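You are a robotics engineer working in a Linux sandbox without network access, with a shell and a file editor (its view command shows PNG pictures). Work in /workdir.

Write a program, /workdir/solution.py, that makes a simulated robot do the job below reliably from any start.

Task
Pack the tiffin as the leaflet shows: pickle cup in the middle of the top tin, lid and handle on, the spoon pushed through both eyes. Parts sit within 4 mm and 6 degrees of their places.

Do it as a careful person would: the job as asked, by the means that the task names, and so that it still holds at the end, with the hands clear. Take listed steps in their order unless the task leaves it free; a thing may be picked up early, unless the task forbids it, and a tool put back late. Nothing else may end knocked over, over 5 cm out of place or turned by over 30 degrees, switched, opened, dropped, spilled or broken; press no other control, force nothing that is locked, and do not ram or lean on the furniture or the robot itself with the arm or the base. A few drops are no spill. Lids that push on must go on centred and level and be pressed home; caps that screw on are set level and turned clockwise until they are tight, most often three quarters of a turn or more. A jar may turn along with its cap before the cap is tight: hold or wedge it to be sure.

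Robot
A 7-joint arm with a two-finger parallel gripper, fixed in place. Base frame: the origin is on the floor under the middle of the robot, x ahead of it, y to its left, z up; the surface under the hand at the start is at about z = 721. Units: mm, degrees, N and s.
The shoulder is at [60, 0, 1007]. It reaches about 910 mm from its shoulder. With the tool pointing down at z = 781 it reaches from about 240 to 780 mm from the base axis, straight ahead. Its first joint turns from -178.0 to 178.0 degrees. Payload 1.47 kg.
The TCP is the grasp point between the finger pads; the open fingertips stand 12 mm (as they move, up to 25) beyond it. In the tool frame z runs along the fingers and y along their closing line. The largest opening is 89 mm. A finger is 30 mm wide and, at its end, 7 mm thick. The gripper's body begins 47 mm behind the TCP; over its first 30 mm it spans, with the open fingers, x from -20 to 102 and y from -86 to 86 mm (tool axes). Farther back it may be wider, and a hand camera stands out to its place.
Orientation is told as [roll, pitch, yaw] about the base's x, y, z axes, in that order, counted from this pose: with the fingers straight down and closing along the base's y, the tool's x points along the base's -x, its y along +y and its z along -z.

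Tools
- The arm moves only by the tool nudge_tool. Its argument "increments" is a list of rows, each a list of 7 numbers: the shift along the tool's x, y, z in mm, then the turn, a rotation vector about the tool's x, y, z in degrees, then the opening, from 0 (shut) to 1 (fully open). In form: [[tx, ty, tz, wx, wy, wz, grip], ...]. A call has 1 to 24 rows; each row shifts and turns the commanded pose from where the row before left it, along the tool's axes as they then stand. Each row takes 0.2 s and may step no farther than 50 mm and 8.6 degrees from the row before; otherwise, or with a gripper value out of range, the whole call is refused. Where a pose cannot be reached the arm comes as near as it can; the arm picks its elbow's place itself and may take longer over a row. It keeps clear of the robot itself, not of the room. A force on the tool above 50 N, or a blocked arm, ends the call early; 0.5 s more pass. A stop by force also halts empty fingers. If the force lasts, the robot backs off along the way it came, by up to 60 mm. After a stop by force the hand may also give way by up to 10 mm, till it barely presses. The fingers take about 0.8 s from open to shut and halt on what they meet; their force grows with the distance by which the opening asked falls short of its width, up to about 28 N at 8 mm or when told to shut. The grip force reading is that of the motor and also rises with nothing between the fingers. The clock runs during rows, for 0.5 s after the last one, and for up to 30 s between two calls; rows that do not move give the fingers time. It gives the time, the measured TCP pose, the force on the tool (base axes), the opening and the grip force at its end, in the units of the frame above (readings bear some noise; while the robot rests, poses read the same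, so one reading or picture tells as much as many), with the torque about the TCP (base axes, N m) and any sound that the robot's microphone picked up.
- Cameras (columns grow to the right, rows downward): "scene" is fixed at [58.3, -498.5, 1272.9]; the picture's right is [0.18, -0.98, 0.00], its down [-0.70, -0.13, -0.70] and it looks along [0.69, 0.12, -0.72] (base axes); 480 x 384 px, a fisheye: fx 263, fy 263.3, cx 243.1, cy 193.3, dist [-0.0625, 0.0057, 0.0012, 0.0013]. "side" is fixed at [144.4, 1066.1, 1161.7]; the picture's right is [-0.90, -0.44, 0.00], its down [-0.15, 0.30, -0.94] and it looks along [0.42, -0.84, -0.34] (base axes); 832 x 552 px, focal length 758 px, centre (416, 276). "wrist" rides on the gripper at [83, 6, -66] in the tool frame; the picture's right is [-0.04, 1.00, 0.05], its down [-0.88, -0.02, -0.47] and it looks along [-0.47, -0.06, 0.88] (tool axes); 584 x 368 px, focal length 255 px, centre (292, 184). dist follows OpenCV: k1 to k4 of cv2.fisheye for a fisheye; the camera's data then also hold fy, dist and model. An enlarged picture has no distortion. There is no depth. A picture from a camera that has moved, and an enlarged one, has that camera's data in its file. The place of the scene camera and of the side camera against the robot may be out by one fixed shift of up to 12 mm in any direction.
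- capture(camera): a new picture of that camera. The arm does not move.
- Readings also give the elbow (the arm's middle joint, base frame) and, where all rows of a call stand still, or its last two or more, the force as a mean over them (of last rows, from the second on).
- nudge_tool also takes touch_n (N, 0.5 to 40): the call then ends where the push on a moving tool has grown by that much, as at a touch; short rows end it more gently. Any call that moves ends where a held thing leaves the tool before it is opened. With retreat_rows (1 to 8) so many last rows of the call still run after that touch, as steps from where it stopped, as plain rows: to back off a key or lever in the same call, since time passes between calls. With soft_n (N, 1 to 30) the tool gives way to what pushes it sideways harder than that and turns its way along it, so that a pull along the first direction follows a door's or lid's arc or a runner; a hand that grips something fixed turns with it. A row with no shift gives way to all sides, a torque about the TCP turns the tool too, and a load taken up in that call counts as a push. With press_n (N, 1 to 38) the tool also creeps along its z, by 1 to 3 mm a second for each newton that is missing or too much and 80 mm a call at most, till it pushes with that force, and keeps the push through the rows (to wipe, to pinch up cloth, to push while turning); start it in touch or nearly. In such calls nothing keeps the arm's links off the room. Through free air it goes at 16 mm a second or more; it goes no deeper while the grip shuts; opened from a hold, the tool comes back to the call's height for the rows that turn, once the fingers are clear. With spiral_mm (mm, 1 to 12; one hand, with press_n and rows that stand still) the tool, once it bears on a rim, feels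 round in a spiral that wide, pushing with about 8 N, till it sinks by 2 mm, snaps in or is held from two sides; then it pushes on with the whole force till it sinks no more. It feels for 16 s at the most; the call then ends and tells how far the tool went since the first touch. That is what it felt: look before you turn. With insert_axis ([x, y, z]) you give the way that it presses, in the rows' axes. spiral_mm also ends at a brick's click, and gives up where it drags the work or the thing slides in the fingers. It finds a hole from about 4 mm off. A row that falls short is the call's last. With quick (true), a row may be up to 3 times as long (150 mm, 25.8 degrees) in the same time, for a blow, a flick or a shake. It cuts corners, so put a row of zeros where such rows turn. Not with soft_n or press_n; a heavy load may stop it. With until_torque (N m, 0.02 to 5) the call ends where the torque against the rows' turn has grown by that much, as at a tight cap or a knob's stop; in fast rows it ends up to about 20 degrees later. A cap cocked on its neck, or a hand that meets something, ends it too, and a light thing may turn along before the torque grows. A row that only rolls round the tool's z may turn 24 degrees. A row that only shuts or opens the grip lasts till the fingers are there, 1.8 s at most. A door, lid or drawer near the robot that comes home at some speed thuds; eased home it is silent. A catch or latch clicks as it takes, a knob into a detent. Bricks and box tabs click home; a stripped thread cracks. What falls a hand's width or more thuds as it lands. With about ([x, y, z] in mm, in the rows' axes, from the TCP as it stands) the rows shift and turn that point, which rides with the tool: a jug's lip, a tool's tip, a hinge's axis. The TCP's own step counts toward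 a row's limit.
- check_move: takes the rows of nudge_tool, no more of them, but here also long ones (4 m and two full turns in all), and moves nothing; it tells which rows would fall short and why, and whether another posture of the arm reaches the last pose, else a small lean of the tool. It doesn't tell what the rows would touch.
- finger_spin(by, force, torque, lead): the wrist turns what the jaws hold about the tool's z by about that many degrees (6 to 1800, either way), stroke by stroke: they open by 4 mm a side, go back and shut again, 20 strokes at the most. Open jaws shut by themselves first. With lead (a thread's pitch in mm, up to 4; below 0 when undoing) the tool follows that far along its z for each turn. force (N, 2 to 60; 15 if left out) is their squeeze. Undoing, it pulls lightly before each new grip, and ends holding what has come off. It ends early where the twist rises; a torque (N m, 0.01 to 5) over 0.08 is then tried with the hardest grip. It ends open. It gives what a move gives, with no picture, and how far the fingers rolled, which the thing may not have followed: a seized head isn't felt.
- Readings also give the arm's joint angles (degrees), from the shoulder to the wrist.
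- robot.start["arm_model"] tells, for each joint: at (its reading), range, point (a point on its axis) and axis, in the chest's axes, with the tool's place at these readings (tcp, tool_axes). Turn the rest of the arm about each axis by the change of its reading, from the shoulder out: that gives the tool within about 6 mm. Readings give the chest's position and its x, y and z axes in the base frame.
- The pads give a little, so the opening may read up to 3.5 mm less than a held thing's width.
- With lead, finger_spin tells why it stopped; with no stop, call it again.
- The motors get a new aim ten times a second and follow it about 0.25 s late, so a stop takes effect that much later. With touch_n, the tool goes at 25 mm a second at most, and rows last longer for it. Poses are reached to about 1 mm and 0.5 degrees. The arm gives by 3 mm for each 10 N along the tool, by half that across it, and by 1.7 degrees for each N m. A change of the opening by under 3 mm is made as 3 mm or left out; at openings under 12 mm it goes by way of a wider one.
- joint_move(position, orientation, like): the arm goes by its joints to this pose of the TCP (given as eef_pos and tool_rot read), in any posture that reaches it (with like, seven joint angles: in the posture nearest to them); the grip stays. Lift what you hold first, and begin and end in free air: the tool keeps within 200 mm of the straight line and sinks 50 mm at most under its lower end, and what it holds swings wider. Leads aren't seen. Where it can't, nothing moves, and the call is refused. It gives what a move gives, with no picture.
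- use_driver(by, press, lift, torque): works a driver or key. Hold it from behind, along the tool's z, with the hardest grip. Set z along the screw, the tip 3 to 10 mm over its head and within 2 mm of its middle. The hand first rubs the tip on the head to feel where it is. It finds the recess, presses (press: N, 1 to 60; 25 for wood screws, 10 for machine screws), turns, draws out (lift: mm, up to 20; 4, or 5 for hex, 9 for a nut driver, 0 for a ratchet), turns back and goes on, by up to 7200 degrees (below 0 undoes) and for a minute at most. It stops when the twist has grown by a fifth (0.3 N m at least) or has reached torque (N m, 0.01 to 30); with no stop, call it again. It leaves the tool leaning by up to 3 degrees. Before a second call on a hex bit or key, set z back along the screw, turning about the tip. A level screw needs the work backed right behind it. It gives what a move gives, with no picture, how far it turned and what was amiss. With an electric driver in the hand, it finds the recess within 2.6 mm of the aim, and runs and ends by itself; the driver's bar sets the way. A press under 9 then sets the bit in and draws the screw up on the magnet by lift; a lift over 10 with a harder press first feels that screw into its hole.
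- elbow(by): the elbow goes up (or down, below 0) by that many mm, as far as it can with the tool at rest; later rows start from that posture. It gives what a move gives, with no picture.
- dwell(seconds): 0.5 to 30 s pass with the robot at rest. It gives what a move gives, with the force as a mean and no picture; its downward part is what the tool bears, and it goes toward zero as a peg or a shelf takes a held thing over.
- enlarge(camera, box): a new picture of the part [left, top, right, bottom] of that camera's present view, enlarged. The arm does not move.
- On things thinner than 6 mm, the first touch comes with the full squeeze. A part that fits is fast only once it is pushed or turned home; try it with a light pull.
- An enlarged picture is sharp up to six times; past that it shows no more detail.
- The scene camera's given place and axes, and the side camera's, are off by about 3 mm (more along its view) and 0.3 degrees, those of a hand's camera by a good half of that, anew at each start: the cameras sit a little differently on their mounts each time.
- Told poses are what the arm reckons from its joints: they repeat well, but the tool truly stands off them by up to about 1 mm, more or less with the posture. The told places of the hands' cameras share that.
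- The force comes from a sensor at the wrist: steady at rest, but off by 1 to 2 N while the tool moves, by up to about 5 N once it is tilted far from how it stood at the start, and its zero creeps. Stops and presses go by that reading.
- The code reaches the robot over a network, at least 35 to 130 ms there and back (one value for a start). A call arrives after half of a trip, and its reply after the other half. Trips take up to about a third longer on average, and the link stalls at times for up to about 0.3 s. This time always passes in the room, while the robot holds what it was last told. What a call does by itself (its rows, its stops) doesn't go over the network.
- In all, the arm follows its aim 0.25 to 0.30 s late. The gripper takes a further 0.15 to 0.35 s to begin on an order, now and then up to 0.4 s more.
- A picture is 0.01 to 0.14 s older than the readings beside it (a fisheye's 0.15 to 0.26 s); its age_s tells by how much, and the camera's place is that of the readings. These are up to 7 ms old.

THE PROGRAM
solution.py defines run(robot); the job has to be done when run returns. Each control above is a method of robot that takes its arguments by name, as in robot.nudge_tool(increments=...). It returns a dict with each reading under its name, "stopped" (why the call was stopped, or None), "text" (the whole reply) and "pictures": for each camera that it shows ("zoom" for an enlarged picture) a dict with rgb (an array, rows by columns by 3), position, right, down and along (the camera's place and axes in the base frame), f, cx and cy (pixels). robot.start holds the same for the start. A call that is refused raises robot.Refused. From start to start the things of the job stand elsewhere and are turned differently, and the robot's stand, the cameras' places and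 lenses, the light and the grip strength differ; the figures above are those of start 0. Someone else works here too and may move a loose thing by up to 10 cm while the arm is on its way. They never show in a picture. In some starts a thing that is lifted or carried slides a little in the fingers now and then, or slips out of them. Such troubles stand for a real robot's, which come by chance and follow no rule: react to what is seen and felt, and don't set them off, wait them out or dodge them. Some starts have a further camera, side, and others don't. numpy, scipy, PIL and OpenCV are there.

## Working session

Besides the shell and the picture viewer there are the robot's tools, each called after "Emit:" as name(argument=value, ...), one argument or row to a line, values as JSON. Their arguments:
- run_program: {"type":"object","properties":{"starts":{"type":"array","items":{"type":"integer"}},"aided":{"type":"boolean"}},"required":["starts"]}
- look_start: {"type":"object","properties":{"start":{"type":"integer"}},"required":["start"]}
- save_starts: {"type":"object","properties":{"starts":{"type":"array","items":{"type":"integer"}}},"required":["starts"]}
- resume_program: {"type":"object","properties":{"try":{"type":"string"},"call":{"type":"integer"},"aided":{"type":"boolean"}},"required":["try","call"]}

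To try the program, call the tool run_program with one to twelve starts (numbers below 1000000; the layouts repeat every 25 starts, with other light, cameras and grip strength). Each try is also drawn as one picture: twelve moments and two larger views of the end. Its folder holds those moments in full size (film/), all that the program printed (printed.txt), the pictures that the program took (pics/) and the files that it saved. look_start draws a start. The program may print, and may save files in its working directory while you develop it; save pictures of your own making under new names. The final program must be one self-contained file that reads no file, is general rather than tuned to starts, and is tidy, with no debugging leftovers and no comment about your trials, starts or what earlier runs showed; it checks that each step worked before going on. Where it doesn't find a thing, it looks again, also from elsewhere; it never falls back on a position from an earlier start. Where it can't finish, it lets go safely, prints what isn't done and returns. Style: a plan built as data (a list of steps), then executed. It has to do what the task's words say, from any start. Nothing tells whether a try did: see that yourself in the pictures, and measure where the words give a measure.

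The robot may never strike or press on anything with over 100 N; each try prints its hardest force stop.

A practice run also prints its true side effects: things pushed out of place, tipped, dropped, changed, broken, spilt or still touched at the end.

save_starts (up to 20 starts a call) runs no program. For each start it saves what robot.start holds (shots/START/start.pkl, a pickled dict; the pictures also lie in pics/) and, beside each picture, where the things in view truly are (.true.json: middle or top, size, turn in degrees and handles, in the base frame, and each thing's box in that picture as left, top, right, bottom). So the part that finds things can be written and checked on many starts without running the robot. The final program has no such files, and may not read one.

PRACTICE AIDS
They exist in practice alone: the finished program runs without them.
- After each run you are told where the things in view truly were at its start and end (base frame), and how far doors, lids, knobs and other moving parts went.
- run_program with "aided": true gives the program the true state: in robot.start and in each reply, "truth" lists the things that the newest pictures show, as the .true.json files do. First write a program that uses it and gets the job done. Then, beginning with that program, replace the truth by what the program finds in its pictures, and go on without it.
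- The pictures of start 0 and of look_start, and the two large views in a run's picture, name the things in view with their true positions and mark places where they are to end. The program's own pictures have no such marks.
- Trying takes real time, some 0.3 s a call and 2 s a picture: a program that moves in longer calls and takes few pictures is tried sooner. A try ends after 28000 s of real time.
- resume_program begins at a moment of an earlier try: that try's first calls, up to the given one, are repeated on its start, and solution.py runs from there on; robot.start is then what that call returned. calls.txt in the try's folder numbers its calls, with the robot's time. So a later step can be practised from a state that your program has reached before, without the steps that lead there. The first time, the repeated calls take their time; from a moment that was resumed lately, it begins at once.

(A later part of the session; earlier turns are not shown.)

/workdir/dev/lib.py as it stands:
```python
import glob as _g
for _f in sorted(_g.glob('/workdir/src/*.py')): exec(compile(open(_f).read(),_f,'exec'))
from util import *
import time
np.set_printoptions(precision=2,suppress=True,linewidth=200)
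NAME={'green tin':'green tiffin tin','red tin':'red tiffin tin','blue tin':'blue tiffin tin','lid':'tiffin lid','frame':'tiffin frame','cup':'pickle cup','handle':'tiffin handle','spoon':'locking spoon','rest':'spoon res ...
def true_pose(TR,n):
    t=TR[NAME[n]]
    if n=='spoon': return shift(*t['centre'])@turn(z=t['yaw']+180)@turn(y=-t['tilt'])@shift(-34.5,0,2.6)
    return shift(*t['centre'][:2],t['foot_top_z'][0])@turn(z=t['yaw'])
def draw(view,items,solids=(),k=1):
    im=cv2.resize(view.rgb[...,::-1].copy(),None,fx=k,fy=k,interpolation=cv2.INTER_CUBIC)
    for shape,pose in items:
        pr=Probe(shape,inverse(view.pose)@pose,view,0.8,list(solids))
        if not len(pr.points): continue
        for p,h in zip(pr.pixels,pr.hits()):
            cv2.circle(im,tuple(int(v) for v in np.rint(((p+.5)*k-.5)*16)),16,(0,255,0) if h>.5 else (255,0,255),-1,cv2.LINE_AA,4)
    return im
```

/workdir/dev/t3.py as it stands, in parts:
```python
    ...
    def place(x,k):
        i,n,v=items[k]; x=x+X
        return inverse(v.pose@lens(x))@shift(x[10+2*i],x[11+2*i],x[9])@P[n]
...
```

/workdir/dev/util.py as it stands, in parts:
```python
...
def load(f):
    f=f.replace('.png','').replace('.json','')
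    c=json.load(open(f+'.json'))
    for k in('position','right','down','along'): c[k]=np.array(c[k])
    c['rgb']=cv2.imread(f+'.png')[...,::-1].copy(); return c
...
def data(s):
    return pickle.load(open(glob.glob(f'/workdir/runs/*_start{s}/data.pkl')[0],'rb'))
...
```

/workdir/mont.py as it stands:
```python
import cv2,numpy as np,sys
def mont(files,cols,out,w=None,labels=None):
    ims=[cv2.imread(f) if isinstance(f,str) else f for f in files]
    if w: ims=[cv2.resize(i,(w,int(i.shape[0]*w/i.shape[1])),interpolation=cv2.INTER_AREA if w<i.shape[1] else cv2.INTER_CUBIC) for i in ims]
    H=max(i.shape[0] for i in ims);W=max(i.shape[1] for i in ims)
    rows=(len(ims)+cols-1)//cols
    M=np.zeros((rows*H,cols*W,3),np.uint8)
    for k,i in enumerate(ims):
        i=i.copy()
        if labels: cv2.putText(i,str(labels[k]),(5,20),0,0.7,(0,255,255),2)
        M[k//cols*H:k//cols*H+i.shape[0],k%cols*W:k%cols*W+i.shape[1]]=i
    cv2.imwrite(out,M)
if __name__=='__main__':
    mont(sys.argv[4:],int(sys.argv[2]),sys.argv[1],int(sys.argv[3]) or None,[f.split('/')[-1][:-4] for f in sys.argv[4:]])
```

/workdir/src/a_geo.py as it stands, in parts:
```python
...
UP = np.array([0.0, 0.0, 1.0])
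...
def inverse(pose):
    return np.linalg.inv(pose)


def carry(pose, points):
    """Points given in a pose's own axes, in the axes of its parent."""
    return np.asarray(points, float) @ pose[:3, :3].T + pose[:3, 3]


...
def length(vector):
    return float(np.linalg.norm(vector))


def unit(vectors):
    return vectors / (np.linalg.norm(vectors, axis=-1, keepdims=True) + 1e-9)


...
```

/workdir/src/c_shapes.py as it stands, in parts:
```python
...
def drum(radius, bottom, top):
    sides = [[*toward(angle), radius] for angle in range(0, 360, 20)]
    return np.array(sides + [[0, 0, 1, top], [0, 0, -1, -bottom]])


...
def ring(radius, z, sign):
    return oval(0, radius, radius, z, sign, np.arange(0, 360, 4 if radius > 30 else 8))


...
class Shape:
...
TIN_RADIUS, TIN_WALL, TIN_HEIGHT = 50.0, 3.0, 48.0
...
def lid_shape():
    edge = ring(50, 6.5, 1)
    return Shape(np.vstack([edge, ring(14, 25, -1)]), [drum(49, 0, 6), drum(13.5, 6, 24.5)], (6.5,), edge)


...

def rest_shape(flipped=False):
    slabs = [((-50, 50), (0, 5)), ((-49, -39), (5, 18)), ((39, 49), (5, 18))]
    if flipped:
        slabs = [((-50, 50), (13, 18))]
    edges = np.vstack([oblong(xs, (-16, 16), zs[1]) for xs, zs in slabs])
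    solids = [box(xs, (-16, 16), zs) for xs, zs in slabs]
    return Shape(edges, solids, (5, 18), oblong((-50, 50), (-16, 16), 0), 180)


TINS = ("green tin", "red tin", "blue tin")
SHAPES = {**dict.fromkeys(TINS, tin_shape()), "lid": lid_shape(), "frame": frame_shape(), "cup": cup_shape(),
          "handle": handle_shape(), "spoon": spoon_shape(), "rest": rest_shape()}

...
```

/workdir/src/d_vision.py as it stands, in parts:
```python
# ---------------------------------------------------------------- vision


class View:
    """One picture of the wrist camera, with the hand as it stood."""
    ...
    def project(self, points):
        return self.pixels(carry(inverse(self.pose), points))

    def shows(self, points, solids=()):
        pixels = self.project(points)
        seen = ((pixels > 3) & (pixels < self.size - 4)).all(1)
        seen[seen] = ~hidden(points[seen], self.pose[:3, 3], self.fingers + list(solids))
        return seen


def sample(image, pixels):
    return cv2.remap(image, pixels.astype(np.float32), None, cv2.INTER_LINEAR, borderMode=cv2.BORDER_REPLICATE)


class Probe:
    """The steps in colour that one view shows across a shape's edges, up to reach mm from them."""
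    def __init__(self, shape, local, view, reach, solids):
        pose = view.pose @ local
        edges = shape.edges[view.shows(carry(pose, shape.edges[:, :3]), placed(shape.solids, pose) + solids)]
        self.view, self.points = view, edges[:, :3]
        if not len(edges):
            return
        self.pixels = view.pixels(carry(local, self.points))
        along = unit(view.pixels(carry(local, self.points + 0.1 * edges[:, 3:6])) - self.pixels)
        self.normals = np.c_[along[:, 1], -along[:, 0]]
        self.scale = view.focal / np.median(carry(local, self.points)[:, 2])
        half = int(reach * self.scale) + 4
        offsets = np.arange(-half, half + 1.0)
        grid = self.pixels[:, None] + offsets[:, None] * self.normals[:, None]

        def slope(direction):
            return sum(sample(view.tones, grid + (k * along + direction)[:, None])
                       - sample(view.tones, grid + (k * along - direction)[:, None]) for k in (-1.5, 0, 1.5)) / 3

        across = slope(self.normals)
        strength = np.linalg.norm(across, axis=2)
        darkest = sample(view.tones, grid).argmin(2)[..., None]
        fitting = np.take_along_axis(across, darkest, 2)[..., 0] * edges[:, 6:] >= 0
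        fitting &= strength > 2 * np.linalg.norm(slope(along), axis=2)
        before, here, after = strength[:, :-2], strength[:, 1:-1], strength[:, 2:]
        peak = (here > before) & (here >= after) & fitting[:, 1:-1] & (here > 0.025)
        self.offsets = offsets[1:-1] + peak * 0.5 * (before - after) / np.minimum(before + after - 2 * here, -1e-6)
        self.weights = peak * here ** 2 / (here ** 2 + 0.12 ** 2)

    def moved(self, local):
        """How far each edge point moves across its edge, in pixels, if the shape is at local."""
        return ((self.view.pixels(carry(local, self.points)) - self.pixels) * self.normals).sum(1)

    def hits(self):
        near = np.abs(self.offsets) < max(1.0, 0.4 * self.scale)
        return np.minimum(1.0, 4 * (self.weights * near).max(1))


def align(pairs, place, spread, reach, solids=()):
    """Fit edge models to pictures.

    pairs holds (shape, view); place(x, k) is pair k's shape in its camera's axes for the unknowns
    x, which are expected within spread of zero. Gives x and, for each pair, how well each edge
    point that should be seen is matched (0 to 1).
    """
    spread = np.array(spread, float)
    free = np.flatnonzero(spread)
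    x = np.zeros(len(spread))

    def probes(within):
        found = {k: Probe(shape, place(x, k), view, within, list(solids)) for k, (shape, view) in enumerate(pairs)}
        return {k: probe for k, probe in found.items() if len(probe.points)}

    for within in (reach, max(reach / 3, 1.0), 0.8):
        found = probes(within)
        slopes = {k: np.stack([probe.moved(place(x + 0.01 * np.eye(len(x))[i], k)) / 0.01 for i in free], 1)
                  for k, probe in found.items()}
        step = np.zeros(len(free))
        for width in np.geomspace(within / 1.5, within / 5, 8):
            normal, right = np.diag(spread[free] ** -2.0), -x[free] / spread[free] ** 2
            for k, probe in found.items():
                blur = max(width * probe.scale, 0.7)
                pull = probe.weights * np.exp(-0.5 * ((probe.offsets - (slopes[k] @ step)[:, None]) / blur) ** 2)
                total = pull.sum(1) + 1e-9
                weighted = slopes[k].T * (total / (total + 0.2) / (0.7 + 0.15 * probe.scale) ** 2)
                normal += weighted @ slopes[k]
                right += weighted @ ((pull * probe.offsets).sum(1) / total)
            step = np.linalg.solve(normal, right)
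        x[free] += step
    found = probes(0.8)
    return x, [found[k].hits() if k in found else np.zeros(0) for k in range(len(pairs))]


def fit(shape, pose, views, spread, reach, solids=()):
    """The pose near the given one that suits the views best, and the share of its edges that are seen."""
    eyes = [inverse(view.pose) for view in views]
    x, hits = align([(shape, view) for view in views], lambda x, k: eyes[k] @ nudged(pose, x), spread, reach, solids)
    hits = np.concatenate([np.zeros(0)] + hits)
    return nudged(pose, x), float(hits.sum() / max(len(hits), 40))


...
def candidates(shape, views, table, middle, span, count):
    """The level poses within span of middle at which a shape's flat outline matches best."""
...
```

Emit:
run_program(
  starts=[128,132,134,135,136,137,138,141,142,143,147,149],
  aided=true,
)

```text
start 128: the program ran to its end; ended at 65 s after 94 calls; force stops 0; side effects: none; picture: runs/014_start128/film.png
truly, at the start (base frame, mm): tiffin frame middle [568.0, 43.0, 808.0], turned -170.0 degrees; green tiffin tin middle [306.0, 82.0, 744.0], turned 13.0 degrees; red tiffin tin middle [702.0, 70.0, 744.0], turned 35.0 degrees; blue tiffin tin middle [650.0, 234.0, 744.0], turned -91.0 degrees; pickle cup middle [409.0, 329.0, 733.0], turned -163.0 degrees; tiffin lid middle [294.0, 238.0, 733.0], turned 154.0 degrees; tiffin handle middle [462.0, 179.0, 749.0], turned 94.0 degrees; locking spoon middle [497.0, 284.0, 738.0], turned -179.0 degrees; spoon rest middle [486.0, 282.0, 729.0], turned 171.0 degrees
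truly, at the end (base frame, mm): tiffin frame middle [568.0, 43.0, 808.0], turned -170.0 degrees; green tiffin tin middle [306.0, 82.0, 744.0], turned 13.0 degrees; red tiffin tin middle [702.0, 70.0, 744.0], turned 35.0 degrees; blue tiffin tin middle [650.0, 234.0, 744.0], turned -91.0 degrees; pickle cup middle [409.0, 329.0, 733.0], turned -163.0 degrees; tiffin lid middle [294.0, 238.0, 733.0], turned 154.0 degrees; tiffin handle middle [462.0, 179.0, 749.0], turned 94.0 degrees; locking spoon middle [497.0, 284.0, 738.0], turned -179.0 degrees; spoon rest middle [486.0, 282.0, 729.0], turned 171.0 degrees; leaflet middle [497.0, -158.0, 853.0], turned 174.0 degrees

start 132: the program ran to its end; ended at 61 s after 94 calls; force stops 0; side effects: none; picture: runs/014_start132/film.png
truly, at the start (base frame, mm): tiffin frame middle [444.0, 219.0, 807.0], turned -72.0 degrees; green tiffin tin middle [563.0, 589.0, 743.0], turned 163.0 degrees; red tiffin tin middle [391.0, 570.0, 743.0], turned 11.0 degrees; blue tiffin tin middle [554.0, 309.0, 743.0], turned -13.0 degrees; pickle cup middle [597.0, 447.0, 732.0], turned -174.0 degrees; tiffin lid middle [320.0, 221.0, 732.0], turned -84.0 degrees; tiffin handle middle [417.0, 416.0, 748.0], turned -65.0 degrees; locking spoon middle [319.0, 396.0, 725.0], turned -102.0 degrees; spoon rest middle [322.0, 381.0, 728.0], turned -52.0 degrees
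truly, at the end (base frame, mm): tiffin frame middle [444.0, 219.0, 807.0], turned -72.0 degrees; green tiffin tin middle [563.0, 589.0, 743.0], turned 163.0 degrees; red tiffin tin middle [391.0, 570.0, 743.0], turned 11.0 degrees; blue tiffin tin middle [554.0, 309.0, 743.0], turned -13.0 degrees; pickle cup middle [597.0, 447.0, 732.0], turned -174.0 degrees; tiffin lid middle [320.0, 221.0, 732.0], turned -84.0 degrees; tiffin handle middle [417.0, 416.0, 748.0], turned -65.0 degrees; locking spoon middle [319.0, 396.0, 725.0], turned -102.0 degrees; spoon rest middle [322.0, 381.0, 728.0], turned -52.0 degrees

start 134: the program ran to its end; ended at 64 s after 94 calls; force stops 0; side effects: none; picture: runs/014_start134/film.png
truly, at the start (base frame, mm): tiffin frame middle [487.0, 51.0, 816.0], turned -129.0 degrees; green tiffin tin middle [705.0, 277.0, 752.0], turned 148.0 degrees; red tiffin tin middle [717.0, 54.0, 752.0], turned -85.0 degrees; blue tiffin tin middle [334.0, 45.0, 752.0], turned 71.0 degrees; pickle cup middle [361.0, 334.0, 741.0], turned 90.0 degrees; tiffin lid middle [338.0, 220.0, 741.0], turned 7.0 degrees; tiffin handle middle [529.0, 162.0, 757.0], turned 180.0 degrees; locking spoon middle [508.0, 267.0, 734.0], turned -165.0 degrees; leaflet middle [545.0, -145.0, 860.0], turned -178.0 degrees
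truly, at the end (base frame, mm): tiffin frame middle [487.0, 51.0, 816.0], turned -129.0 degrees; green tiffin tin middle [705.0, 277.0, 752.0], turned 148.0 degrees; red tiffin tin middle [717.0, 54.0, 752.0], turned -85.0 degrees; blue tiffin tin middle [334.0, 45.0, 752.0], turned 71.0 degrees; pickle cup middle [361.0, 334.0, 741.0], turned 90.0 degrees; tiffin lid middle [338.0, 220.0, 741.0], turned 7.0 degrees; tiffin handle middle [529.0, 162.0, 757.0], turned 180.0 degrees; locking spoon middle [508.0, 267.0, 734.0], turned -165.0 degrees; spoon rest middle [504.0, 260.0, 737.0], turned -128.0 degrees; leaflet middle [545.0, -145.0, 860.0], turned -178.0 degrees

start 135: the program ran to its end; ended at 64 s after 94 calls; force stops 0; side effects: none; picture: runs/014_start135/film.png
truly, at the start (base frame, mm): tiffin frame middle [671.0, -2.0, 812.0], turned -145.0 degrees; green tiffin tin middle [767.0, 169.0, 748.0], turned -164.0 degrees; red tiffin tin middle [659.0, 269.0, 748.0], turned -59.0 degrees; blue tiffin tin middle [548.0, -157.0, 748.0], turned 158.0 degrees; pickle cup middle [583.0, 119.0, 737.0], turned 62.0 degrees; tiffin lid middle [480.0, -35.0, 737.0], turned -9.0 degrees; tiffin handle middle [389.0, 141.0, 753.0], turned 46.0 degrees; locking spoon middle [495.0, 154.0, 742.0], turned -139.0 degrees; spoon rest middle [485.0, 163.0, 733.0], turned 73.0 degrees; stirring spoon middle [705.0, 392.0, 790.0], turned -122.0 degrees; stirring spoon middle [729.0, 429.0, 790.0], turned -122.0 degrees; spoon block middle [733.0, 436.0, 742.0], turned -122.0 degrees; carrier handle middle [757.0, 475.0, 801.0], turned -32.0 degrees; green pot lid middle [819.0, 309.0, 737.0], turned -10.0 degrees
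truly, at the end (base frame, mm): tiffin frame middle [671.0, -2.0, 812.0], turned -145.0 degrees; green tiffin tin middle [767.0, 169.0, 748.0], turned -164.0 degrees; red tiffin tin middle [659.0, 269.0, 748.0], turned -59.0 degrees; blue tiffin tin middle [548.0, -157.0, 748.0], turned 158.0 degrees; pickle cup middle [583.0, 119.0, 737.0], turned 62.0 degrees; tiffin lid middle [480.0, -35.0, 737.0], turned -9.0 degrees; tiffin handle middle [389.0, 141.0, 753.0], turned 46.0 degrees; locking spoon middle [495.0, 154.0, 742.0], turned -139.0 degrees; spoon rest middle [485.0, 163.0, 733.0], turned 73.0 degrees

start 136: the program ran to its end; ended at 60 s after 94 calls; force stops 0; side effects: none; picture: runs/014_start136/film.png
truly, at the start (base frame, mm): tiffin frame middle [595.0, 9.0, 819.0], turned -23.0 degrees; green tiffin tin middle [485.0, -113.0, 755.0], turned -23.0 degrees; red tiffin tin middle [683.0, 97.0, 755.0], turned -142.0 degrees; blue tiffin tin middle [617.0, 266.0, 755.0], turned 136.0 degrees; pickle cup middle [844.0, 140.0, 744.0], turned -134.0 degrees; tiffin lid middle [359.0, -10.0, 745.0], turned 67.0 degrees; tiffin handle middle [539.0, 108.0, 760.0], turned -138.0 degrees; locking spoon middle [472.0, 200.0, 746.0], turned -123.0 degrees; leaflet middle [778.0, -121.0, 864.0], turned -131.0 degrees; spoon rest middle [473.0, 178.0, 740.0], turned -100.0 degrees
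truly, at the end (base frame, mm): tiffin frame middle [595.0, 9.0, 819.0], turned -23.0 degrees; green tiffin tin middle [485.0, -113.0, 755.0], turned -23.0 degrees; red tiffin tin middle [683.0, 97.0, 755.0], turned -142.0 degrees; blue tiffin tin middle [617.0, 266.0, 755.0], turned 136.0 degrees; pickle cup middle [844.0, 140.0, 744.0], turned -134.0 degrees; tiffin lid middle [359.0, -10.0, 745.0], turned 67.0 degrees; tiffin handle middle [539.0, 108.0, 760.0], turned -138.0 degrees; locking spoon middle [472.0, 200.0, 746.0], turned -123.0 degrees; spoon rest middle [473.0, 178.0, 740.0], turned -100.0 degrees; leaflet middle [778.0, -121.0, 864.0], turned -131.0 degrees

start 137: the program ran to its end; ended at 60 s after 94 calls; force stops 0; side effects: none; picture: runs/014_start137/film.png
truly, at the start (base frame, mm): tiffin frame middle [448.0, 530.0, 804.0], turned -103.0 degrees; green tiffin tin middle [495.0, 729.0, 740.0], turned 6.0 degrees; red tiffin tin middle [300.0, 685.0, 740.0], turned -98.0 degrees; blue tiffin tin middle [498.0, 370.0, 740.0], turned 75.0 degrees; pickle cup middle [354.0, 491.0, 729.0], turned 170.0 degrees; tiffin lid middle [347.0, 339.0, 729.0], turned -32.0 degrees; tiffin handle middle [384.0, 614.0, 745.0], turned 12.0 degrees; locking spoon middle [200.0, 506.0, 730.0], turned -85.0 degrees; spoon rest middle [214.0, 496.0, 725.0], turned -50.0 degrees
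truly, at the end (base frame, mm): tiffin frame middle [448.0, 530.0, 804.0], turned -103.0 degrees; green tiffin tin middle [495.0, 729.0, 740.0], turned 6.0 degrees; red tiffin tin middle [300.0, 685.0, 740.0], turned -98.0 degrees; blue tiffin tin middle [498.0, 370.0, 740.0], turned 75.0 degrees; pickle cup middle [354.0, 491.0, 729.0], turned 170.0 degrees; tiffin lid middle [347.0, 339.0, 729.0], turned -32.0 degrees; tiffin handle middle [384.0, 614.0, 745.0], turned 12.0 degrees; locking spoon middle [200.0, 506.0, 730.0], turned -85.0 degrees; spoon rest middle [214.0, 496.0, 725.0], turned -50.0 degrees

start 138: the program ran to its end; ended at 60 s after 94 calls; force stops 0; side effects: none; picture: runs/014_start138/film.png
truly, at the start (base frame, mm): tiffin frame middle [614.0, 394.0, 809.0], turned -90.0 degrees; green tiffin tin middle [599.0, 599.0, 745.0], turned 120.0 degrees; red tiffin tin middle [601.0, 237.0, 745.0], turned 28.0 degrees; blue tiffin tin middle [457.0, 609.0, 745.0], turned -106.0 degrees; pickle cup middle [328.0, 456.0, 734.0], turned -97.0 degrees; tiffin lid middle [361.0, 217.0, 734.0], turned 15.0 degrees; tiffin handle middle [479.0, 437.0, 750.0], turned 90.0 degrees; locking spoon middle [396.0, 420.0, 735.0], turned -86.0 degrees; spoon rest middle [382.0, 404.0, 730.0], turned -131.0 degrees; stirring spoon middle [341.0, 735.0, 787.0], turned -115.0 degrees
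truly, at the end (base frame, mm): tiffin frame middle [614.0, 394.0, 809.0], turned -90.0 degrees; green tiffin tin middle [599.0, 599.0, 745.0], turned 120.0 degrees; red tiffin tin middle [601.0, 237.0, 745.0], turned 28.0 degrees; blue tiffin tin middle [457.0, 609.0, 745.0], turned -106.0 degrees; pickle cup middle [328.0, 456.0, 734.0], turned -97.0 degrees; tiffin lid middle [361.0, 217.0, 734.0], turned 15.0 degrees; tiffin handle middle [479.0, 437.0, 750.0], turned 90.0 degrees; locking spoon middle [396.0, 420.0, 735.0], turned -86.0 degrees; spoon rest middle [382.0, 404.0, 730.0], turned -131.0 degrees

start 141: the program ran to its end; ended at 65 s after 94 calls; force stops 0; side effects: none; picture: runs/014_start141/film.png
truly, at the start (base frame, mm): tiffin frame middle [454.0, 404.0, 807.0], turned -23.0 degrees; green tiffin tin middle [199.0, 452.0, 743.0], turned -70.0 degrees; red tiffin tin middle [336.0, 573.0, 743.0], turned 29.0 degrees; blue tiffin tin middle [562.0, 303.0, 743.0], turned -60.0 degrees; pickle cup middle [279.0, 638.0, 732.0], turned -19.0 degrees; tiffin lid middle [430.0, 174.0, 732.0], turned -29.0 degrees; tiffin handle middle [372.0, 363.0, 748.0], turned -52.0 degrees; locking spoon middle [293.0, 327.0, 737.0], turned -47.0 degrees; spoon rest middle [296.0, 324.0, 728.0], turned -47.0 degrees; stirring spoon middle [77.0, 543.0, 785.0], turned -34.0 degrees; stirring spoon middle [40.0, 568.0, 785.0], turned -34.0 degrees
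truly, at the end (base frame, mm): tiffin frame middle [454.0, 404.0, 807.0], turned -23.0 degrees; green tiffin tin middle [199.0, 452.0, 743.0], turned -70.0 degrees; red tiffin tin middle [336.0, 573.0, 743.0], turned 29.0 degrees; blue tiffin tin middle [562.0, 303.0, 743.0], turned -60.0 degrees; pickle cup middle [279.0, 638.0, 732.0], turned -19.0 degrees; tiffin lid middle [430.0, 174.0, 732.0], turned -29.0 degrees; tiffin handle middle [372.0, 363.0, 748.0], turned -52.0 degrees; locking spoon middle [293.0, 327.0, 737.0], turned -47.0 degrees; spoon rest middle [296.0, 324.0, 728.0], turned -47.0 degrees; stirring spoon middle [77.0, 543.0, 785.0], turned -34.0 degrees

start 142: the program ran to its end; ended at 61 s after 94 calls; force stops 0; side effects: none; picture: runs/014_start142/film.png
truly, at the start (base frame, mm): tiffin frame middle [645.0, 196.0, 805.0], turned -21.0 degrees; green tiffin tin middle [636.0, 22.0, 741.0], turned -18.0 degrees; red tiffin tin middle [653.0, 319.0, 741.0], turned 27.0 degrees; blue tiffin tin middle [465.0, 320.0, 741.0], turned 14.0 degrees; pickle cup middle [449.0, 451.0, 730.0], turned 11.0 degrees; tiffin lid middle [481.0, -50.0, 730.0], turned -61.0 degrees; tiffin handle middle [481.0, 113.0, 746.0], turned -94.0 degrees; locking spoon middle [389.0, 132.0, 723.0], turned -104.0 degrees; stirring spoon middle [365.0, 465.0, 783.0], turned -92.0 degrees; stirring spoon middle [367.0, 509.0, 783.0], turned -92.0 degrees; spoon rest middle [384.0, 130.0, 726.0], turned -64.0 degrees; carrier handle middle [368.0, 563.0, 794.0], turned -2.0 degrees; spoon block middle [366.0, 517.0, 735.0], turned -92.0 degrees; green pot lid middle [522.0, 491.0, 730.0], turned 63.0 degrees; spacer sleeve middle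 [444.0, 546.0, 734.0], turned 44.0 degrees
truly, at the end (base frame, mm): tiffin frame middle [645.0, 196.0, 805.0], turned -21.0 degrees; green tiffin tin middle [636.0, 22.0, 741.0], turned -18.0 degrees; red tiffin tin middle [653.0, 319.0, 741.0], turned 27.0 degrees; blue tiffin tin middle [465.0, 320.0, 741.0], turned 14.0 degrees; pickle cup middle [449.0, 451.0, 730.0], turned 11.0 degrees; tiffin lid middle [481.0, -50.0, 730.0], turned -61.0 degrees; tiffin handle middle [481.0, 113.0, 746.0], turned -94.0 degrees; locking spoon middle [389.0, 132.0, 723.0], turned -104.0 degrees; spoon rest middle [384.0, 130.0, 726.0], turned -64.0 degrees

start 143: the program ran to its end; ended at 61 s after 94 calls; force stops 0; side effects: none; picture: runs/014_start143/film.png
truly, at the start (base frame, mm): tiffin frame middle [601.0, 397.0, 808.0], turned -5.0 degrees; green tiffin tin middle [360.0, 610.0, 744.0], turned 169.0 degrees; red tiffin tin middle [591.0, 257.0, 744.0], turned 49.0 degrees; blue tiffin tin middle [564.0, 596.0, 744.0], turned -147.0 degrees; pickle cup middle [336.0, 394.0, 733.0], turned -58.0 degrees; tiffin lid middle [397.0, 249.0, 733.0], turned 25.0 degrees; tiffin handle middle [460.0, 458.0, 749.0], turned -98.0 degrees; locking spoon middle [403.0, 443.0, 738.0], turned -84.0 degrees; spoon rest middle [392.0, 433.0, 729.0], turned -80.0 degrees
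truly, at the end (base frame, mm): tiffin frame middle [601.0, 397.0, 808.0], turned -5.0 degrees; green tiffin tin middle [360.0, 610.0, 744.0], turned 169.0 degrees; red tiffin tin middle [591.0, 257.0, 744.0], turned 49.0 degrees; blue tiffin tin middle [564.0, 596.0, 744.0], turned -147.0 degrees; pickle cup middle [336.0, 394.0, 733.0], turned -58.0 degrees; tiffin lid middle [397.0, 249.0, 733.0], turned 25.0 degrees; tiffin handle middle [460.0, 458.0, 749.0], turned -98.0 degrees; locking spoon middle [403.0, 443.0, 738.0], turned -84.0 degrees; spoon rest middle [392.0, 433.0, 729.0], turned -80.0 degrees

start 147: the program ran to its end; ended at 66 s after 94 calls; force stops 0; side effects: none; picture: runs/014_start147/film.png
truly, at the start (base frame, mm): tiffin frame middle [514.0, 450.0, 814.0], turned -90.0 degrees; green tiffin tin middle [335.0, 700.0, 750.0], turned 2.0 degrees; red tiffin tin middle [558.0, 315.0, 750.0], turned -93.0 degrees; blue tiffin tin middle [531.0, 636.0, 750.0], turned -43.0 degrees; pickle cup middle [383.0, 567.0, 739.0], turned 15.0 degrees; tiffin lid middle [259.0, 325.0, 739.0], turned -17.0 degrees; tiffin handle middle [397.0, 413.0, 755.0], turned -102.0 degrees; locking spoon middle [323.0, 522.0, 741.0], turned -95.0 degrees
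truly, at the end (base frame, mm): tiffin frame middle [514.0, 450.0, 814.0], turned -90.0 degrees; green tiffin tin middle [335.0, 700.0, 750.0], turned 2.0 degrees; red tiffin tin middle [558.0, 315.0, 750.0], turned -93.0 degrees; blue tiffin tin middle [531.0, 636.0, 750.0], turned -43.0 degrees; pickle cup middle [383.0, 567.0, 739.0], turned 15.0 degrees; tiffin lid middle [259.0, 325.0, 739.0], turned -17.0 degrees; tiffin handle middle [397.0, 413.0, 755.0], turned -102.0 degrees; locking spoon middle [323.0, 522.0, 741.0], turned -95.0 degrees; spoon rest middle [307.0, 505.0, 735.0], turned -118.0 degrees

start 149: the program ran to its end; ended at 62 s after 94 calls; force stops 0; side effects: none; picture: runs/014_start149/film.png
truly, at the start (base frame, mm): tiffin frame middle [619.0, 409.0, 806.0], turned 21.0 degrees; green tiffin tin middle [575.0, 583.0, 742.0], turned 60.0 degrees; red tiffin tin middle [606.0, 253.0, 742.0], turned 48.0 degrees; blue tiffin tin middle [378.0, 573.0, 742.0], turned 178.0 degrees; pickle cup middle [525.0, 344.0, 731.0], turned -84.0 degrees; tiffin lid middle [424.0, 201.0, 732.0], turned -148.0 degrees; tiffin handle middle [430.0, 403.0, 747.0], turned -68.0 degrees; locking spoon middle [369.0, 384.0, 736.0], turned -88.0 degrees; spoon rest middle [351.0, 370.0, 727.0], turned 122.0 degrees; stirring spoon middle [343.0, 707.0, 784.0], turned -75.0 degrees; stirring spoon middle [331.0, 749.0, 784.0], turned -75.0 degrees; carrier handle middle [317.0, 801.0, 795.0], turned 15.0 degrees; spoon block middle [329.0, 757.0, 736.0], turned -75.0 degrees
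truly, at the end (base frame, mm): tiffin frame middle [619.0, 409.0, 806.0], turned 21.0 degrees; green tiffin tin middle [575.0, 583.0, 742.0], turned 60.0 degrees; red tiffin tin middle [606.0, 253.0, 742.0], turned 48.0 degrees; blue tiffin tin middle [378.0, 573.0, 742.0], turned 178.0 degrees; pickle cup middle [525.0, 344.0, 731.0], turned -84.0 degrees; tiffin lid middle [424.0, 201.0, 732.0], turned -148.0 degrees; tiffin handle middle [430.0, 403.0, 747.0], turned -68.0 degrees; locking spoon middle [369.0, 384.0, 736.0], turned -88.0 degrees; spoon rest middle [351.0, 370.0, 727.0], turned 122.0 degrees
```

```bash
cd /workdir && python3 - <<'E'
import re
s=open('src/d_vision.py').read()
s=s.replace("self.view, self.points = view, edges[:, :3]\n","self.view, self.points, self.signs = view, edges[:, :3], edges[:, 6]\n")
s=s.replace('''    def hits(self):
        near = np.abs(self.offsets) < max(1.0, 0.4 * self.scale)''','''    def hits(self, glare=0.0):
        near = np.abs(self.offsets + glare * self.signs[:, None]) < max(1.0, 0.5 * self.scale)''')
a=s.index('def align('); b=s.index('def fit(')
s=s[:a]+'''def align(pairs, place, spread, reach, solids=()):
    """Fit edge models to pictures.

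    pairs holds (shape, view); place(x, k) is pair k's shape in its camera's axes for the unknowns
    x, which are expected within spread of zero. Gives x and, for each pair, how well each edge
    point that should be seen is matched (0 to 1). One more unknown is kept inside: the pixels by
    which glare widens what is bright.
    """
    spread = np.r_[spread, 0.15]
    free = np.flatnonzero(spread)
    x = np.zeros(len(spread))

    def probes(within):
        found = {k: Probe(shape, place(x[:-1], k), view, within, list(solids)) for k, (shape, view) in enumerate(pairs)}
        return {k: probe for k, probe in found.items() if len(probe.points)}

    for within in (reach, max(reach / 3, 1.5), 1.2):
        found = probes(within)
        tries = (x + 0.01 * np.eye(len(x)))[free[:-1], :-1]
        slopes = {k: np.stack([probe.moved(place(y, k)) / 0.01 for y in tries] + [-probe.signs], 1)
                  for k, probe in found.items()}
        step = np.zeros(len(free))
        for width in np.geomspace(within / 1.5, within / 4, 10):
            normal, right = np.diag(spread[free] ** -2.0), -x[free] / spread[free] ** 2
            for k, probe in found.items():
                offsets = probe.offsets + (GLARE + x[-1]) * probe.signs[:, None]
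                blur = max(width * probe.scale, 0.9)
                pull = probe.weights * np.exp(-0.5 * ((offsets - (slopes[k] @ step)[:, None]) / blur) ** 2)
                total = pull.sum(1) + 1e-9
                weighted = slopes[k].T * (total / (total + 0.2) / (0.7 + 0.15 * probe.scale) ** 2)
                normal += weighted @ slopes[k]
                right += weighted @ ((pull * offsets).sum(1) / total)
            step = np.linalg.solve(normal, right)
        x[free] += step
    found = probes(1.0)
    return x[:-1], [found[k].hits(GLARE + x[-1]) if k in found else np.zeros(0) for k in range(len(pairs))]


'''+s[b:]
s=s.replace("# ---------------------------------------------------------------- vision\n","# ---------------------------------------------------------------- vision\n\nGLARE = 0.5     # pixels by which the edge of bright steel usually seems to lie farther out\n")
s+='''def stereo(view, others):
    """The points in space on which a view and its near neighbours agree."""
    columns, rows = np.meshgrid(*map(np.arange, view.size))
    rays = np.dstack([(np.dstack([columns, rows]) - view.centre) / view.focal, np.ones(rows.shape)])
    nearness = np.linspace(1 / 2500, 1 / 130, 80)

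    def detail(tones):
        return tones - 0.8 * cv2.blur(tones, (15, 15))

    own, costs = detail(view.tones), np.zeros((len(nearness), *rows.shape), np.float32)
    for other in others:
        between, theirs = inverse(other.pose) @ view.pose, detail(other.tones)
        turned = (rays @ between[:3, :3].T).astype(np.float32)
        for cost, near in zip(costs, nearness):
            pixels = other.pixels(turned + np.float32(near * between[:3, 3]))
            cost += cv2.blur(np.minimum(np.abs(sample(theirs, pixels) - own).sum(2), 0.5), (5, 5))
    best = np.clip(costs.argmin(0), 1, len(nearness) - 2)
    before, least, after = (costs[best + k, rows, columns] for k in (-1, 0, 1))
    for k in range(-3, 4):
        costs[np.clip(best + k, 0, len(nearness) - 1), rows, columns] = np.inf
    smooth = cv2.morphologyEx(best.astype(np.uint8), cv2.MORPH_GRADIENT, np.ones((3, 3))) <= 1
    sure = smooth & (least + 0.02 < 0.8 * costs.min(0)) & (least < np.minimum(before, after))
    level = best[sure] + 0.5 * (before - after)[sure] / (np.maximum(before, after) - least)[sure]
    points = carry(view.pose, rays[sure] / np.interp(level, range(len(nearness)), nearness)[:, None])
    points = points[points[:, 2] > 600]
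    for each in [view] + others:
        points = points[each.shows(points)]
    return points


'''
open('src/d_vision.py','w').write(s)
s=open('dev/util.py').read()
s+="\nS2=[128,132,134,135,136,137,138,141,142,143,147,149]\n"
open('dev/util.py','w').write(s)
E
cat > dev/t5.py <<'E'
from lib import *
ims=[]
for s in S2[int(sys.argv[1])::2]:
    d=data(s); TR=d['TR']; table=TR['tiffin lid']['foot_top_z'][0]; t0=time.time(); C=[]
    for e in d['D']:
        V=[View(p,h,e['opening'],np.eye(4)) for p,h in e['stereo']]
        C.append(stereo(V[2],V[:2]))
    pickle.dump(C,open(f'v/cloud{s}.pkl','wb'))
    def mode(P):
        z=P[:,2]; m=725
        for w in (40,20,10,10,6,6): m=np.median(z[abs(z-m)<w])
        return m-table
    print(s,np.array([mode(c) for c in C]),round(mode(np.vstack(C)),1),[len(c) for c in C],round(time.time()-t0))
E
cat > dev/t6.py <<'E'
from lib import *
ims=[]
for s in S2:
    TR=data(s)['TR']; table=TR['tiffin lid']['foot_top_z'][0]; C=pickle.load(open(f'v/cloud{s}.pkl','rb'))
    c=np.array(TR['tiffin frame']['centre'])+[-50,100,0]
    bins=[np.arange(c[0]-480,c[0]+481,10),np.arange(c[1]-480,c[1]+481,10),table+np.arange(-5,346,10)]
    H=[np.histogramdd(p,bins)[0] for p in C]
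    votes=sum((ndimage.maximum_filter(h,3)>=3)*1 for h in H)
    occ=(votes>=2)&(sum(H)>=4)
    top=(occ*np.arange(1,36)).max(2)
    im=cv2.applyColorMap((np.sqrt(top/30)*255).clip(0,255).astype(np.uint8),cv2.COLORMAP_TURBO); im[top==0]=0
    ims.append(cv2.resize(im[::-1,::-1],None,fx=4,fy=4,interpolation=cv2.INTER_NEAREST))
mont(ims,4,'v/a.png',labels=S2)
E
export OMP_NUM_THREADS=1 OPENBLAS_NUM_THREADS=1; python3 dev/t5.py 0 > v/o0 & python3 dev/t5.py 1 > v/o1; wait; sort v/o0 v/o1; python3 dev/t6.py
```

```text
128 [12.99 12.66 11.87 18.29 16.72 14.46 13.36] 13.9 [29919, 46723, 38561, 21625, 18406, 18380, 16654] 13
132 [19.25  8.67 21.97  9.74  9.8  12.69  8.52] 12.3 [25177, 79592, 50078, 23634, 16745, 23253, 22065] 13
134 [10.22 14.49  8.22 15.03 16.81 20.77 13.43] 13.1 [42010, 51789, 46660, 26989, 21579, 22164, 23038] 13
135 [ 8.82 14.91 20.74 10.71  4.44 10.29  1.68] 11.4 [46231, 57282, 52600, 21621, 16084, 21861, 19406] 13
136 [-2.39 12.44  2.1  17.07  8.38  6.77 13.63] 4.1 [95149, 80892, 86889, 33139, 23672, 33311, 23890] 14
137 [14.36 13.63 17.13 22.07 14.18  9.56 11.73] 15.4 [53681, 73751, 53229, 28005, 15166, 29758, 30580] 13
138 [11.77  3.27 22.04 18.57  7.76 11.59 10.09] 9.0 [42493, 78598, 33894, 22171, 16103, 28704, 23348] 13
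141 [ 0.97  7.7   7.7  18.15  9.17  3.86 17.43] 6.8 [81060, 68575, 110230, 21183, 27767, 27012, 29540] 13
142 [14.86  7.03 11.49 11.79 22.62 19.56 15.63] 12.9 [62278, 50206, 71633, 15963, 20058, 24701, 19118] 13
143 [-1.76 10.1   6.31  8.42 15.87 10.15 17.82] 6.2 [69495, 68419, 60140, 25256, 14568, 24051, 22450] 13
147 [10.87 16.65 11.71 13.71  8.96 10.74 10.04] 11.3 [41417, 44319, 44612, 13658, 12968, 22840, 21285] 13
149 [26.54 11.79 21.89 19.89 22.37 12.22  8.12] 17.1 [42366, 73767, 58414, 23598, 13847, 27768, 20503] 14
```

View /workdir/v/a.png

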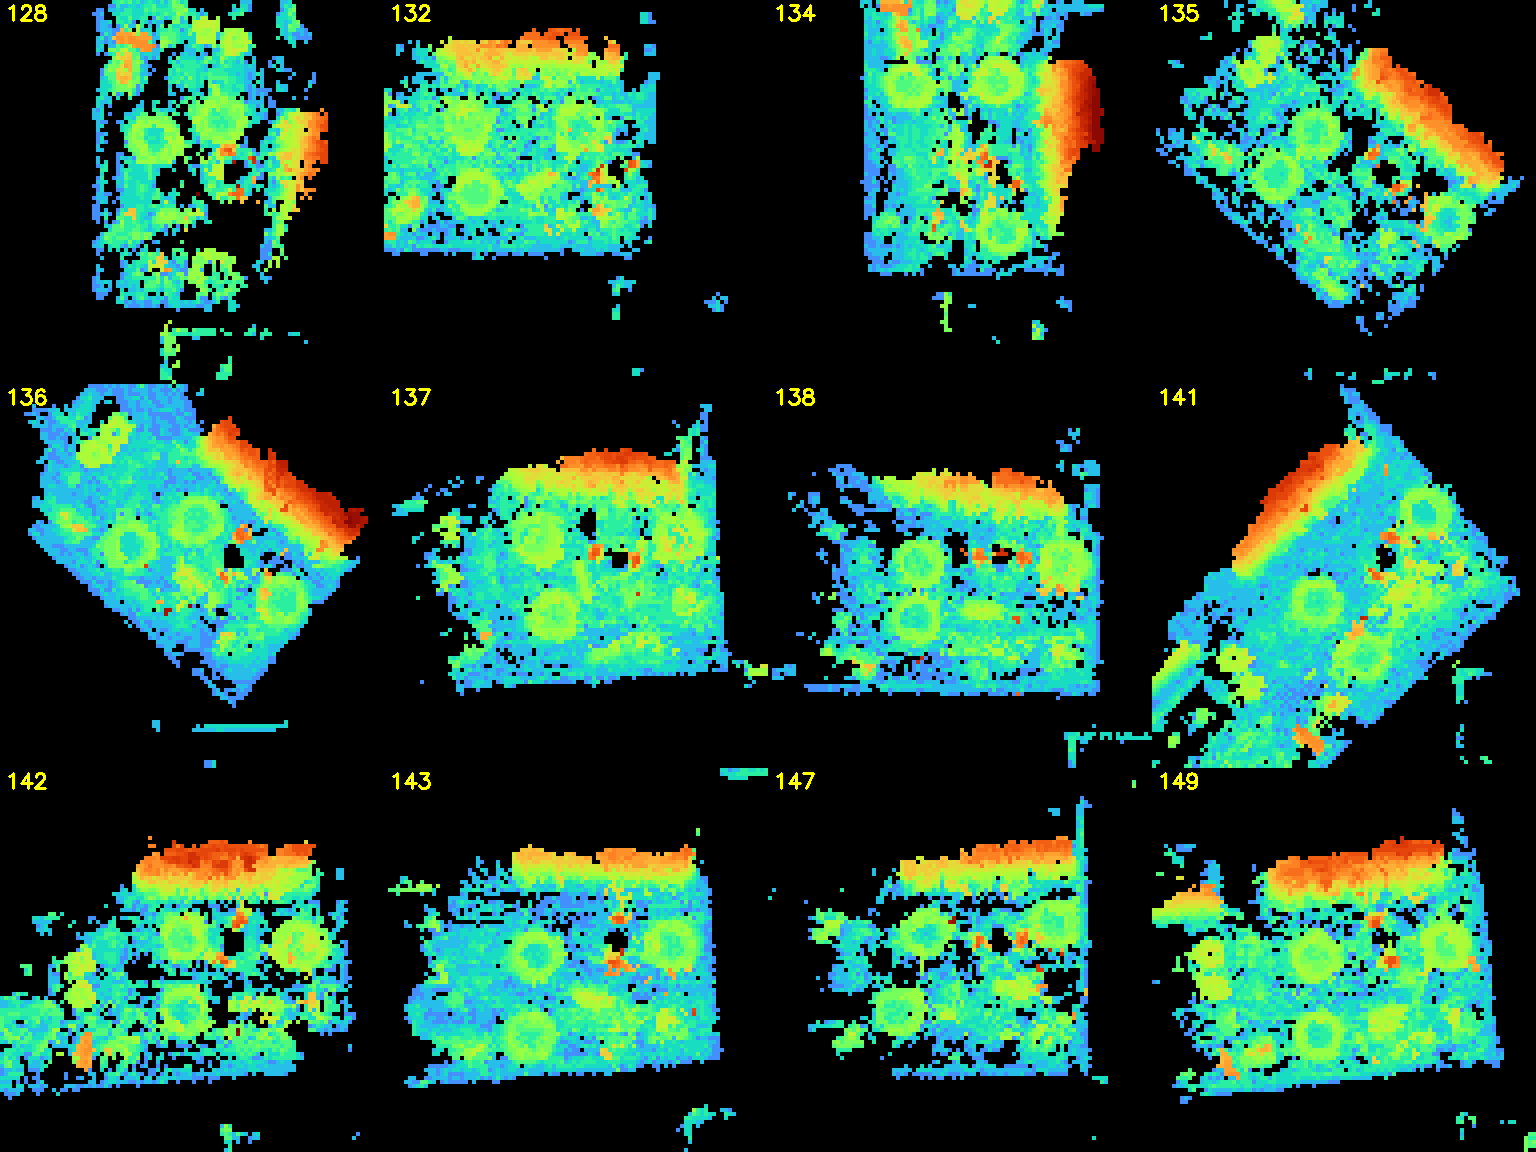

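```bash
cd /workdir && python3 - <<'E'
s=open('src/c_shapes.py').read()
s=s.replace('''    edge = ring(50, 6.5, 1)
    return Shape(np.vstack([edge, ring(14, 25, -1)]), [drum(49, 0, 6), drum(13.5, 6, 24.5)], (6.5,), edge)''','''    edge = ring(50, 8, 1)
    return Shape(np.vstack([edge, ring(13, 26.5, -1)]), [drum(49, 0, 7.5), drum(12.5, 6, 26)], (8,), edge)''')
a=s.index('def rest_shape'); b=s.index('TINS = ')
s=s[:a]+s[b:]
s=s.replace(', "rest": rest_shape()}','}')
open('src/c_shapes.py','w').write(s)
s=open('src/d_vision.py').read()
s+='''def colour_at(points, normals, views):
    """The middle colour of those points that face the cameras; None if too few do."""
    colours = np.zeros((0, 3))
    for view in views:
        seen = view.shows(points) & ((unit(view.pose[:3, 3] - points) * normals).sum(1) > 0.2)
        columns, rows = np.rint(view.project(points[seen])).astype(int).T
        colours = np.vstack([colours, view.rgb[rows, columns]])
    return np.median(colours, 0) if len(colours) >= 8 else None


def looks_like(name, pose, views):
    """Whether the colours at a pose are those of the named thing."""
    def band(radius, z, facing=0):
        points = ring(radius, z, 0)[:, :3]
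        normals = facing * unit(points * [1, 1, 0]) if facing else points * 0 + UP
        return np.array([carry(pose, points), normals @ pose[:3, :3].T])

    if name in TINS:
        paint = colour_at(*np.hstack([band(TIN_RADIUS, 32, 1), band(TIN_RADIUS - TIN_WALL, 37, -1)]), views)
        channel = ("red", "green", "blue").index(name.split()[0])
        return paint is not None and paint[channel] > (1.9, 1.1, 1.1)[channel] * np.delete(paint, channel).max()
    if name == "cup":
        pickle = colour_at(*band(10, 25), views)
        return pickle is not None and pickle[0] > 1.6 * pickle[1:].max()
    if name == "lid":
        knob, steel = colour_at(*band(7, 27), views), colour_at(*band(42, 9), views)
        return knob is not None and steel is not None and knob.sum() < 0.75 * steel.sum()
    return True


'''
open('src/d_vision.py','w').write(s)
E
cat > dev/t5.py <<'E'
from lib import *
for s in S2[int(sys.argv[1])::2]:
    d=data(s); TR=d['TR']; t0=time.time(); out=[]
    for e in d['D']:
        V=[View(p,e['pose'],e['opening'],np.eye(4)) for p in e['tiles']]
        o=''
        for sc,p in candidates(SHAPES[TINS[0]],V,725,e['pose'][:3,3],520,4):
            t=[n[0] for n in TINS if length((p-true_pose(TR,n))[:2,3])<25]; c=[n[0] for n in TINS if looks_like(n,p,V)]
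            o+=f"{100*sc:.0f}"+(t[0].upper() if t==c and t else ''.join(t)+':'+''.join(c))+' '
        out.append(o)
    print(s,'| '.join(out),round(time.time()-t0))
E
export OMP_NUM_THREADS=1 OPENBLAS_NUM_THREADS=1; python3 dev/t5.py 0 > v/o0 & python3 dev/t5.py 1 > v/o1; wait; sort v/o0 v/o1
```

```text
128 53B 50R 10: 9: | 55R 34B 11: 10: | 52R 44B 9: 8: | 55B 49G 42R 9: | 55G 9: 9: 9: | 59G 57R 45B 9: | 49B 46R 15g: 10:  2
132 55R 29G 26B 10: | 63B 59G 56R 13: | 58R 53G 40B 9: | 54R 53G 53B 9: | 26B 12: 9: 9: | 55R 54B 44G 10: | 56B 54R 48G 10:  2
134 47R 46B 40G 11: | 43R 36G 10: 10: | 45G 44R 8: 8: | 44G 36R 33B 11: | 40B 9: 9: 9: | 48B 44R 32G 11: | 42R 40G 10: 9:  2
135 58R 52G 33B 10: | 62G 61R 58b: 10: | 63R 52G 9: 9: | 59R 53G 48B 10: | 58B 10: 9: 8R | 55R 42G 39b: 10: | 58B 56R 49G 10:  2
136 58R 57g: 51B 11: | 60G 49B 43R 13: | 61b: 45R 10: 9: | 49R 43B 37G 8: | 48G 33B 14r: 10b: | 48R 46B 44g: 10: | 49B 48G 46R 10:  2
137 57R 55B 32G 8: | 60R 57b: 53G 9: | 59R 50G 40B 9: | 51R 48B 46G 11: | 33B 7: 7: 7: | 54B 46G 29R 10: | 52R 51B 23G 10:  2
138 59R 58B 53G 9: | 62B 60r: 58G 9: | 58R 55B 51G 10: | 56G 53R 53B 12: | 28R 10: 9: 8: | 45R 43B 38G 11: | 57R 55B 49G 9:  2
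141 61R 59B 58G 10: | 63R 62b: 10: 9: | 63R 59G 51B 10: | 59R 47B 36g: 11: | 60G 35B 22R 10: | 60R 59B 44G 9: | 61G 59B 56R 10:  2
142 52b: 51R 49G 9: | 56R 54g: 15B 8:r | 51R 49b: 37G 10: | 48R 44G 35b: 9: | 54B 32G 8: 8: | 50B 50g: 46R 9: | 50B 45G 40R 10:  2
143 63R 58B 57G 11: | 67r: 63G 58B 9: | 60g: 59R 58B 11: | 56B 55R 37G 12: | 40R 9: 9: 8: | 52G 43R 40B 11: | 62R 49B 45G 11:  2
147 57R 12: 10: 8: | 62r: 58B 45G 11: | 60G 53B 45R 11: | 57B 56R 32G 9: | 28R 8: 8: 7: | 52B 38R 32G 11: | 60R 53G 48B 9:  2
149 57B 54R 48G 10: | 64r: 57B 57G 10: | 57b: 57R 49g: 10: | 57B 52G 49R 11: | 47R 30B 10: 9: | 61R 52B 36G 10: | 58R 52B 44G 10:  2
```

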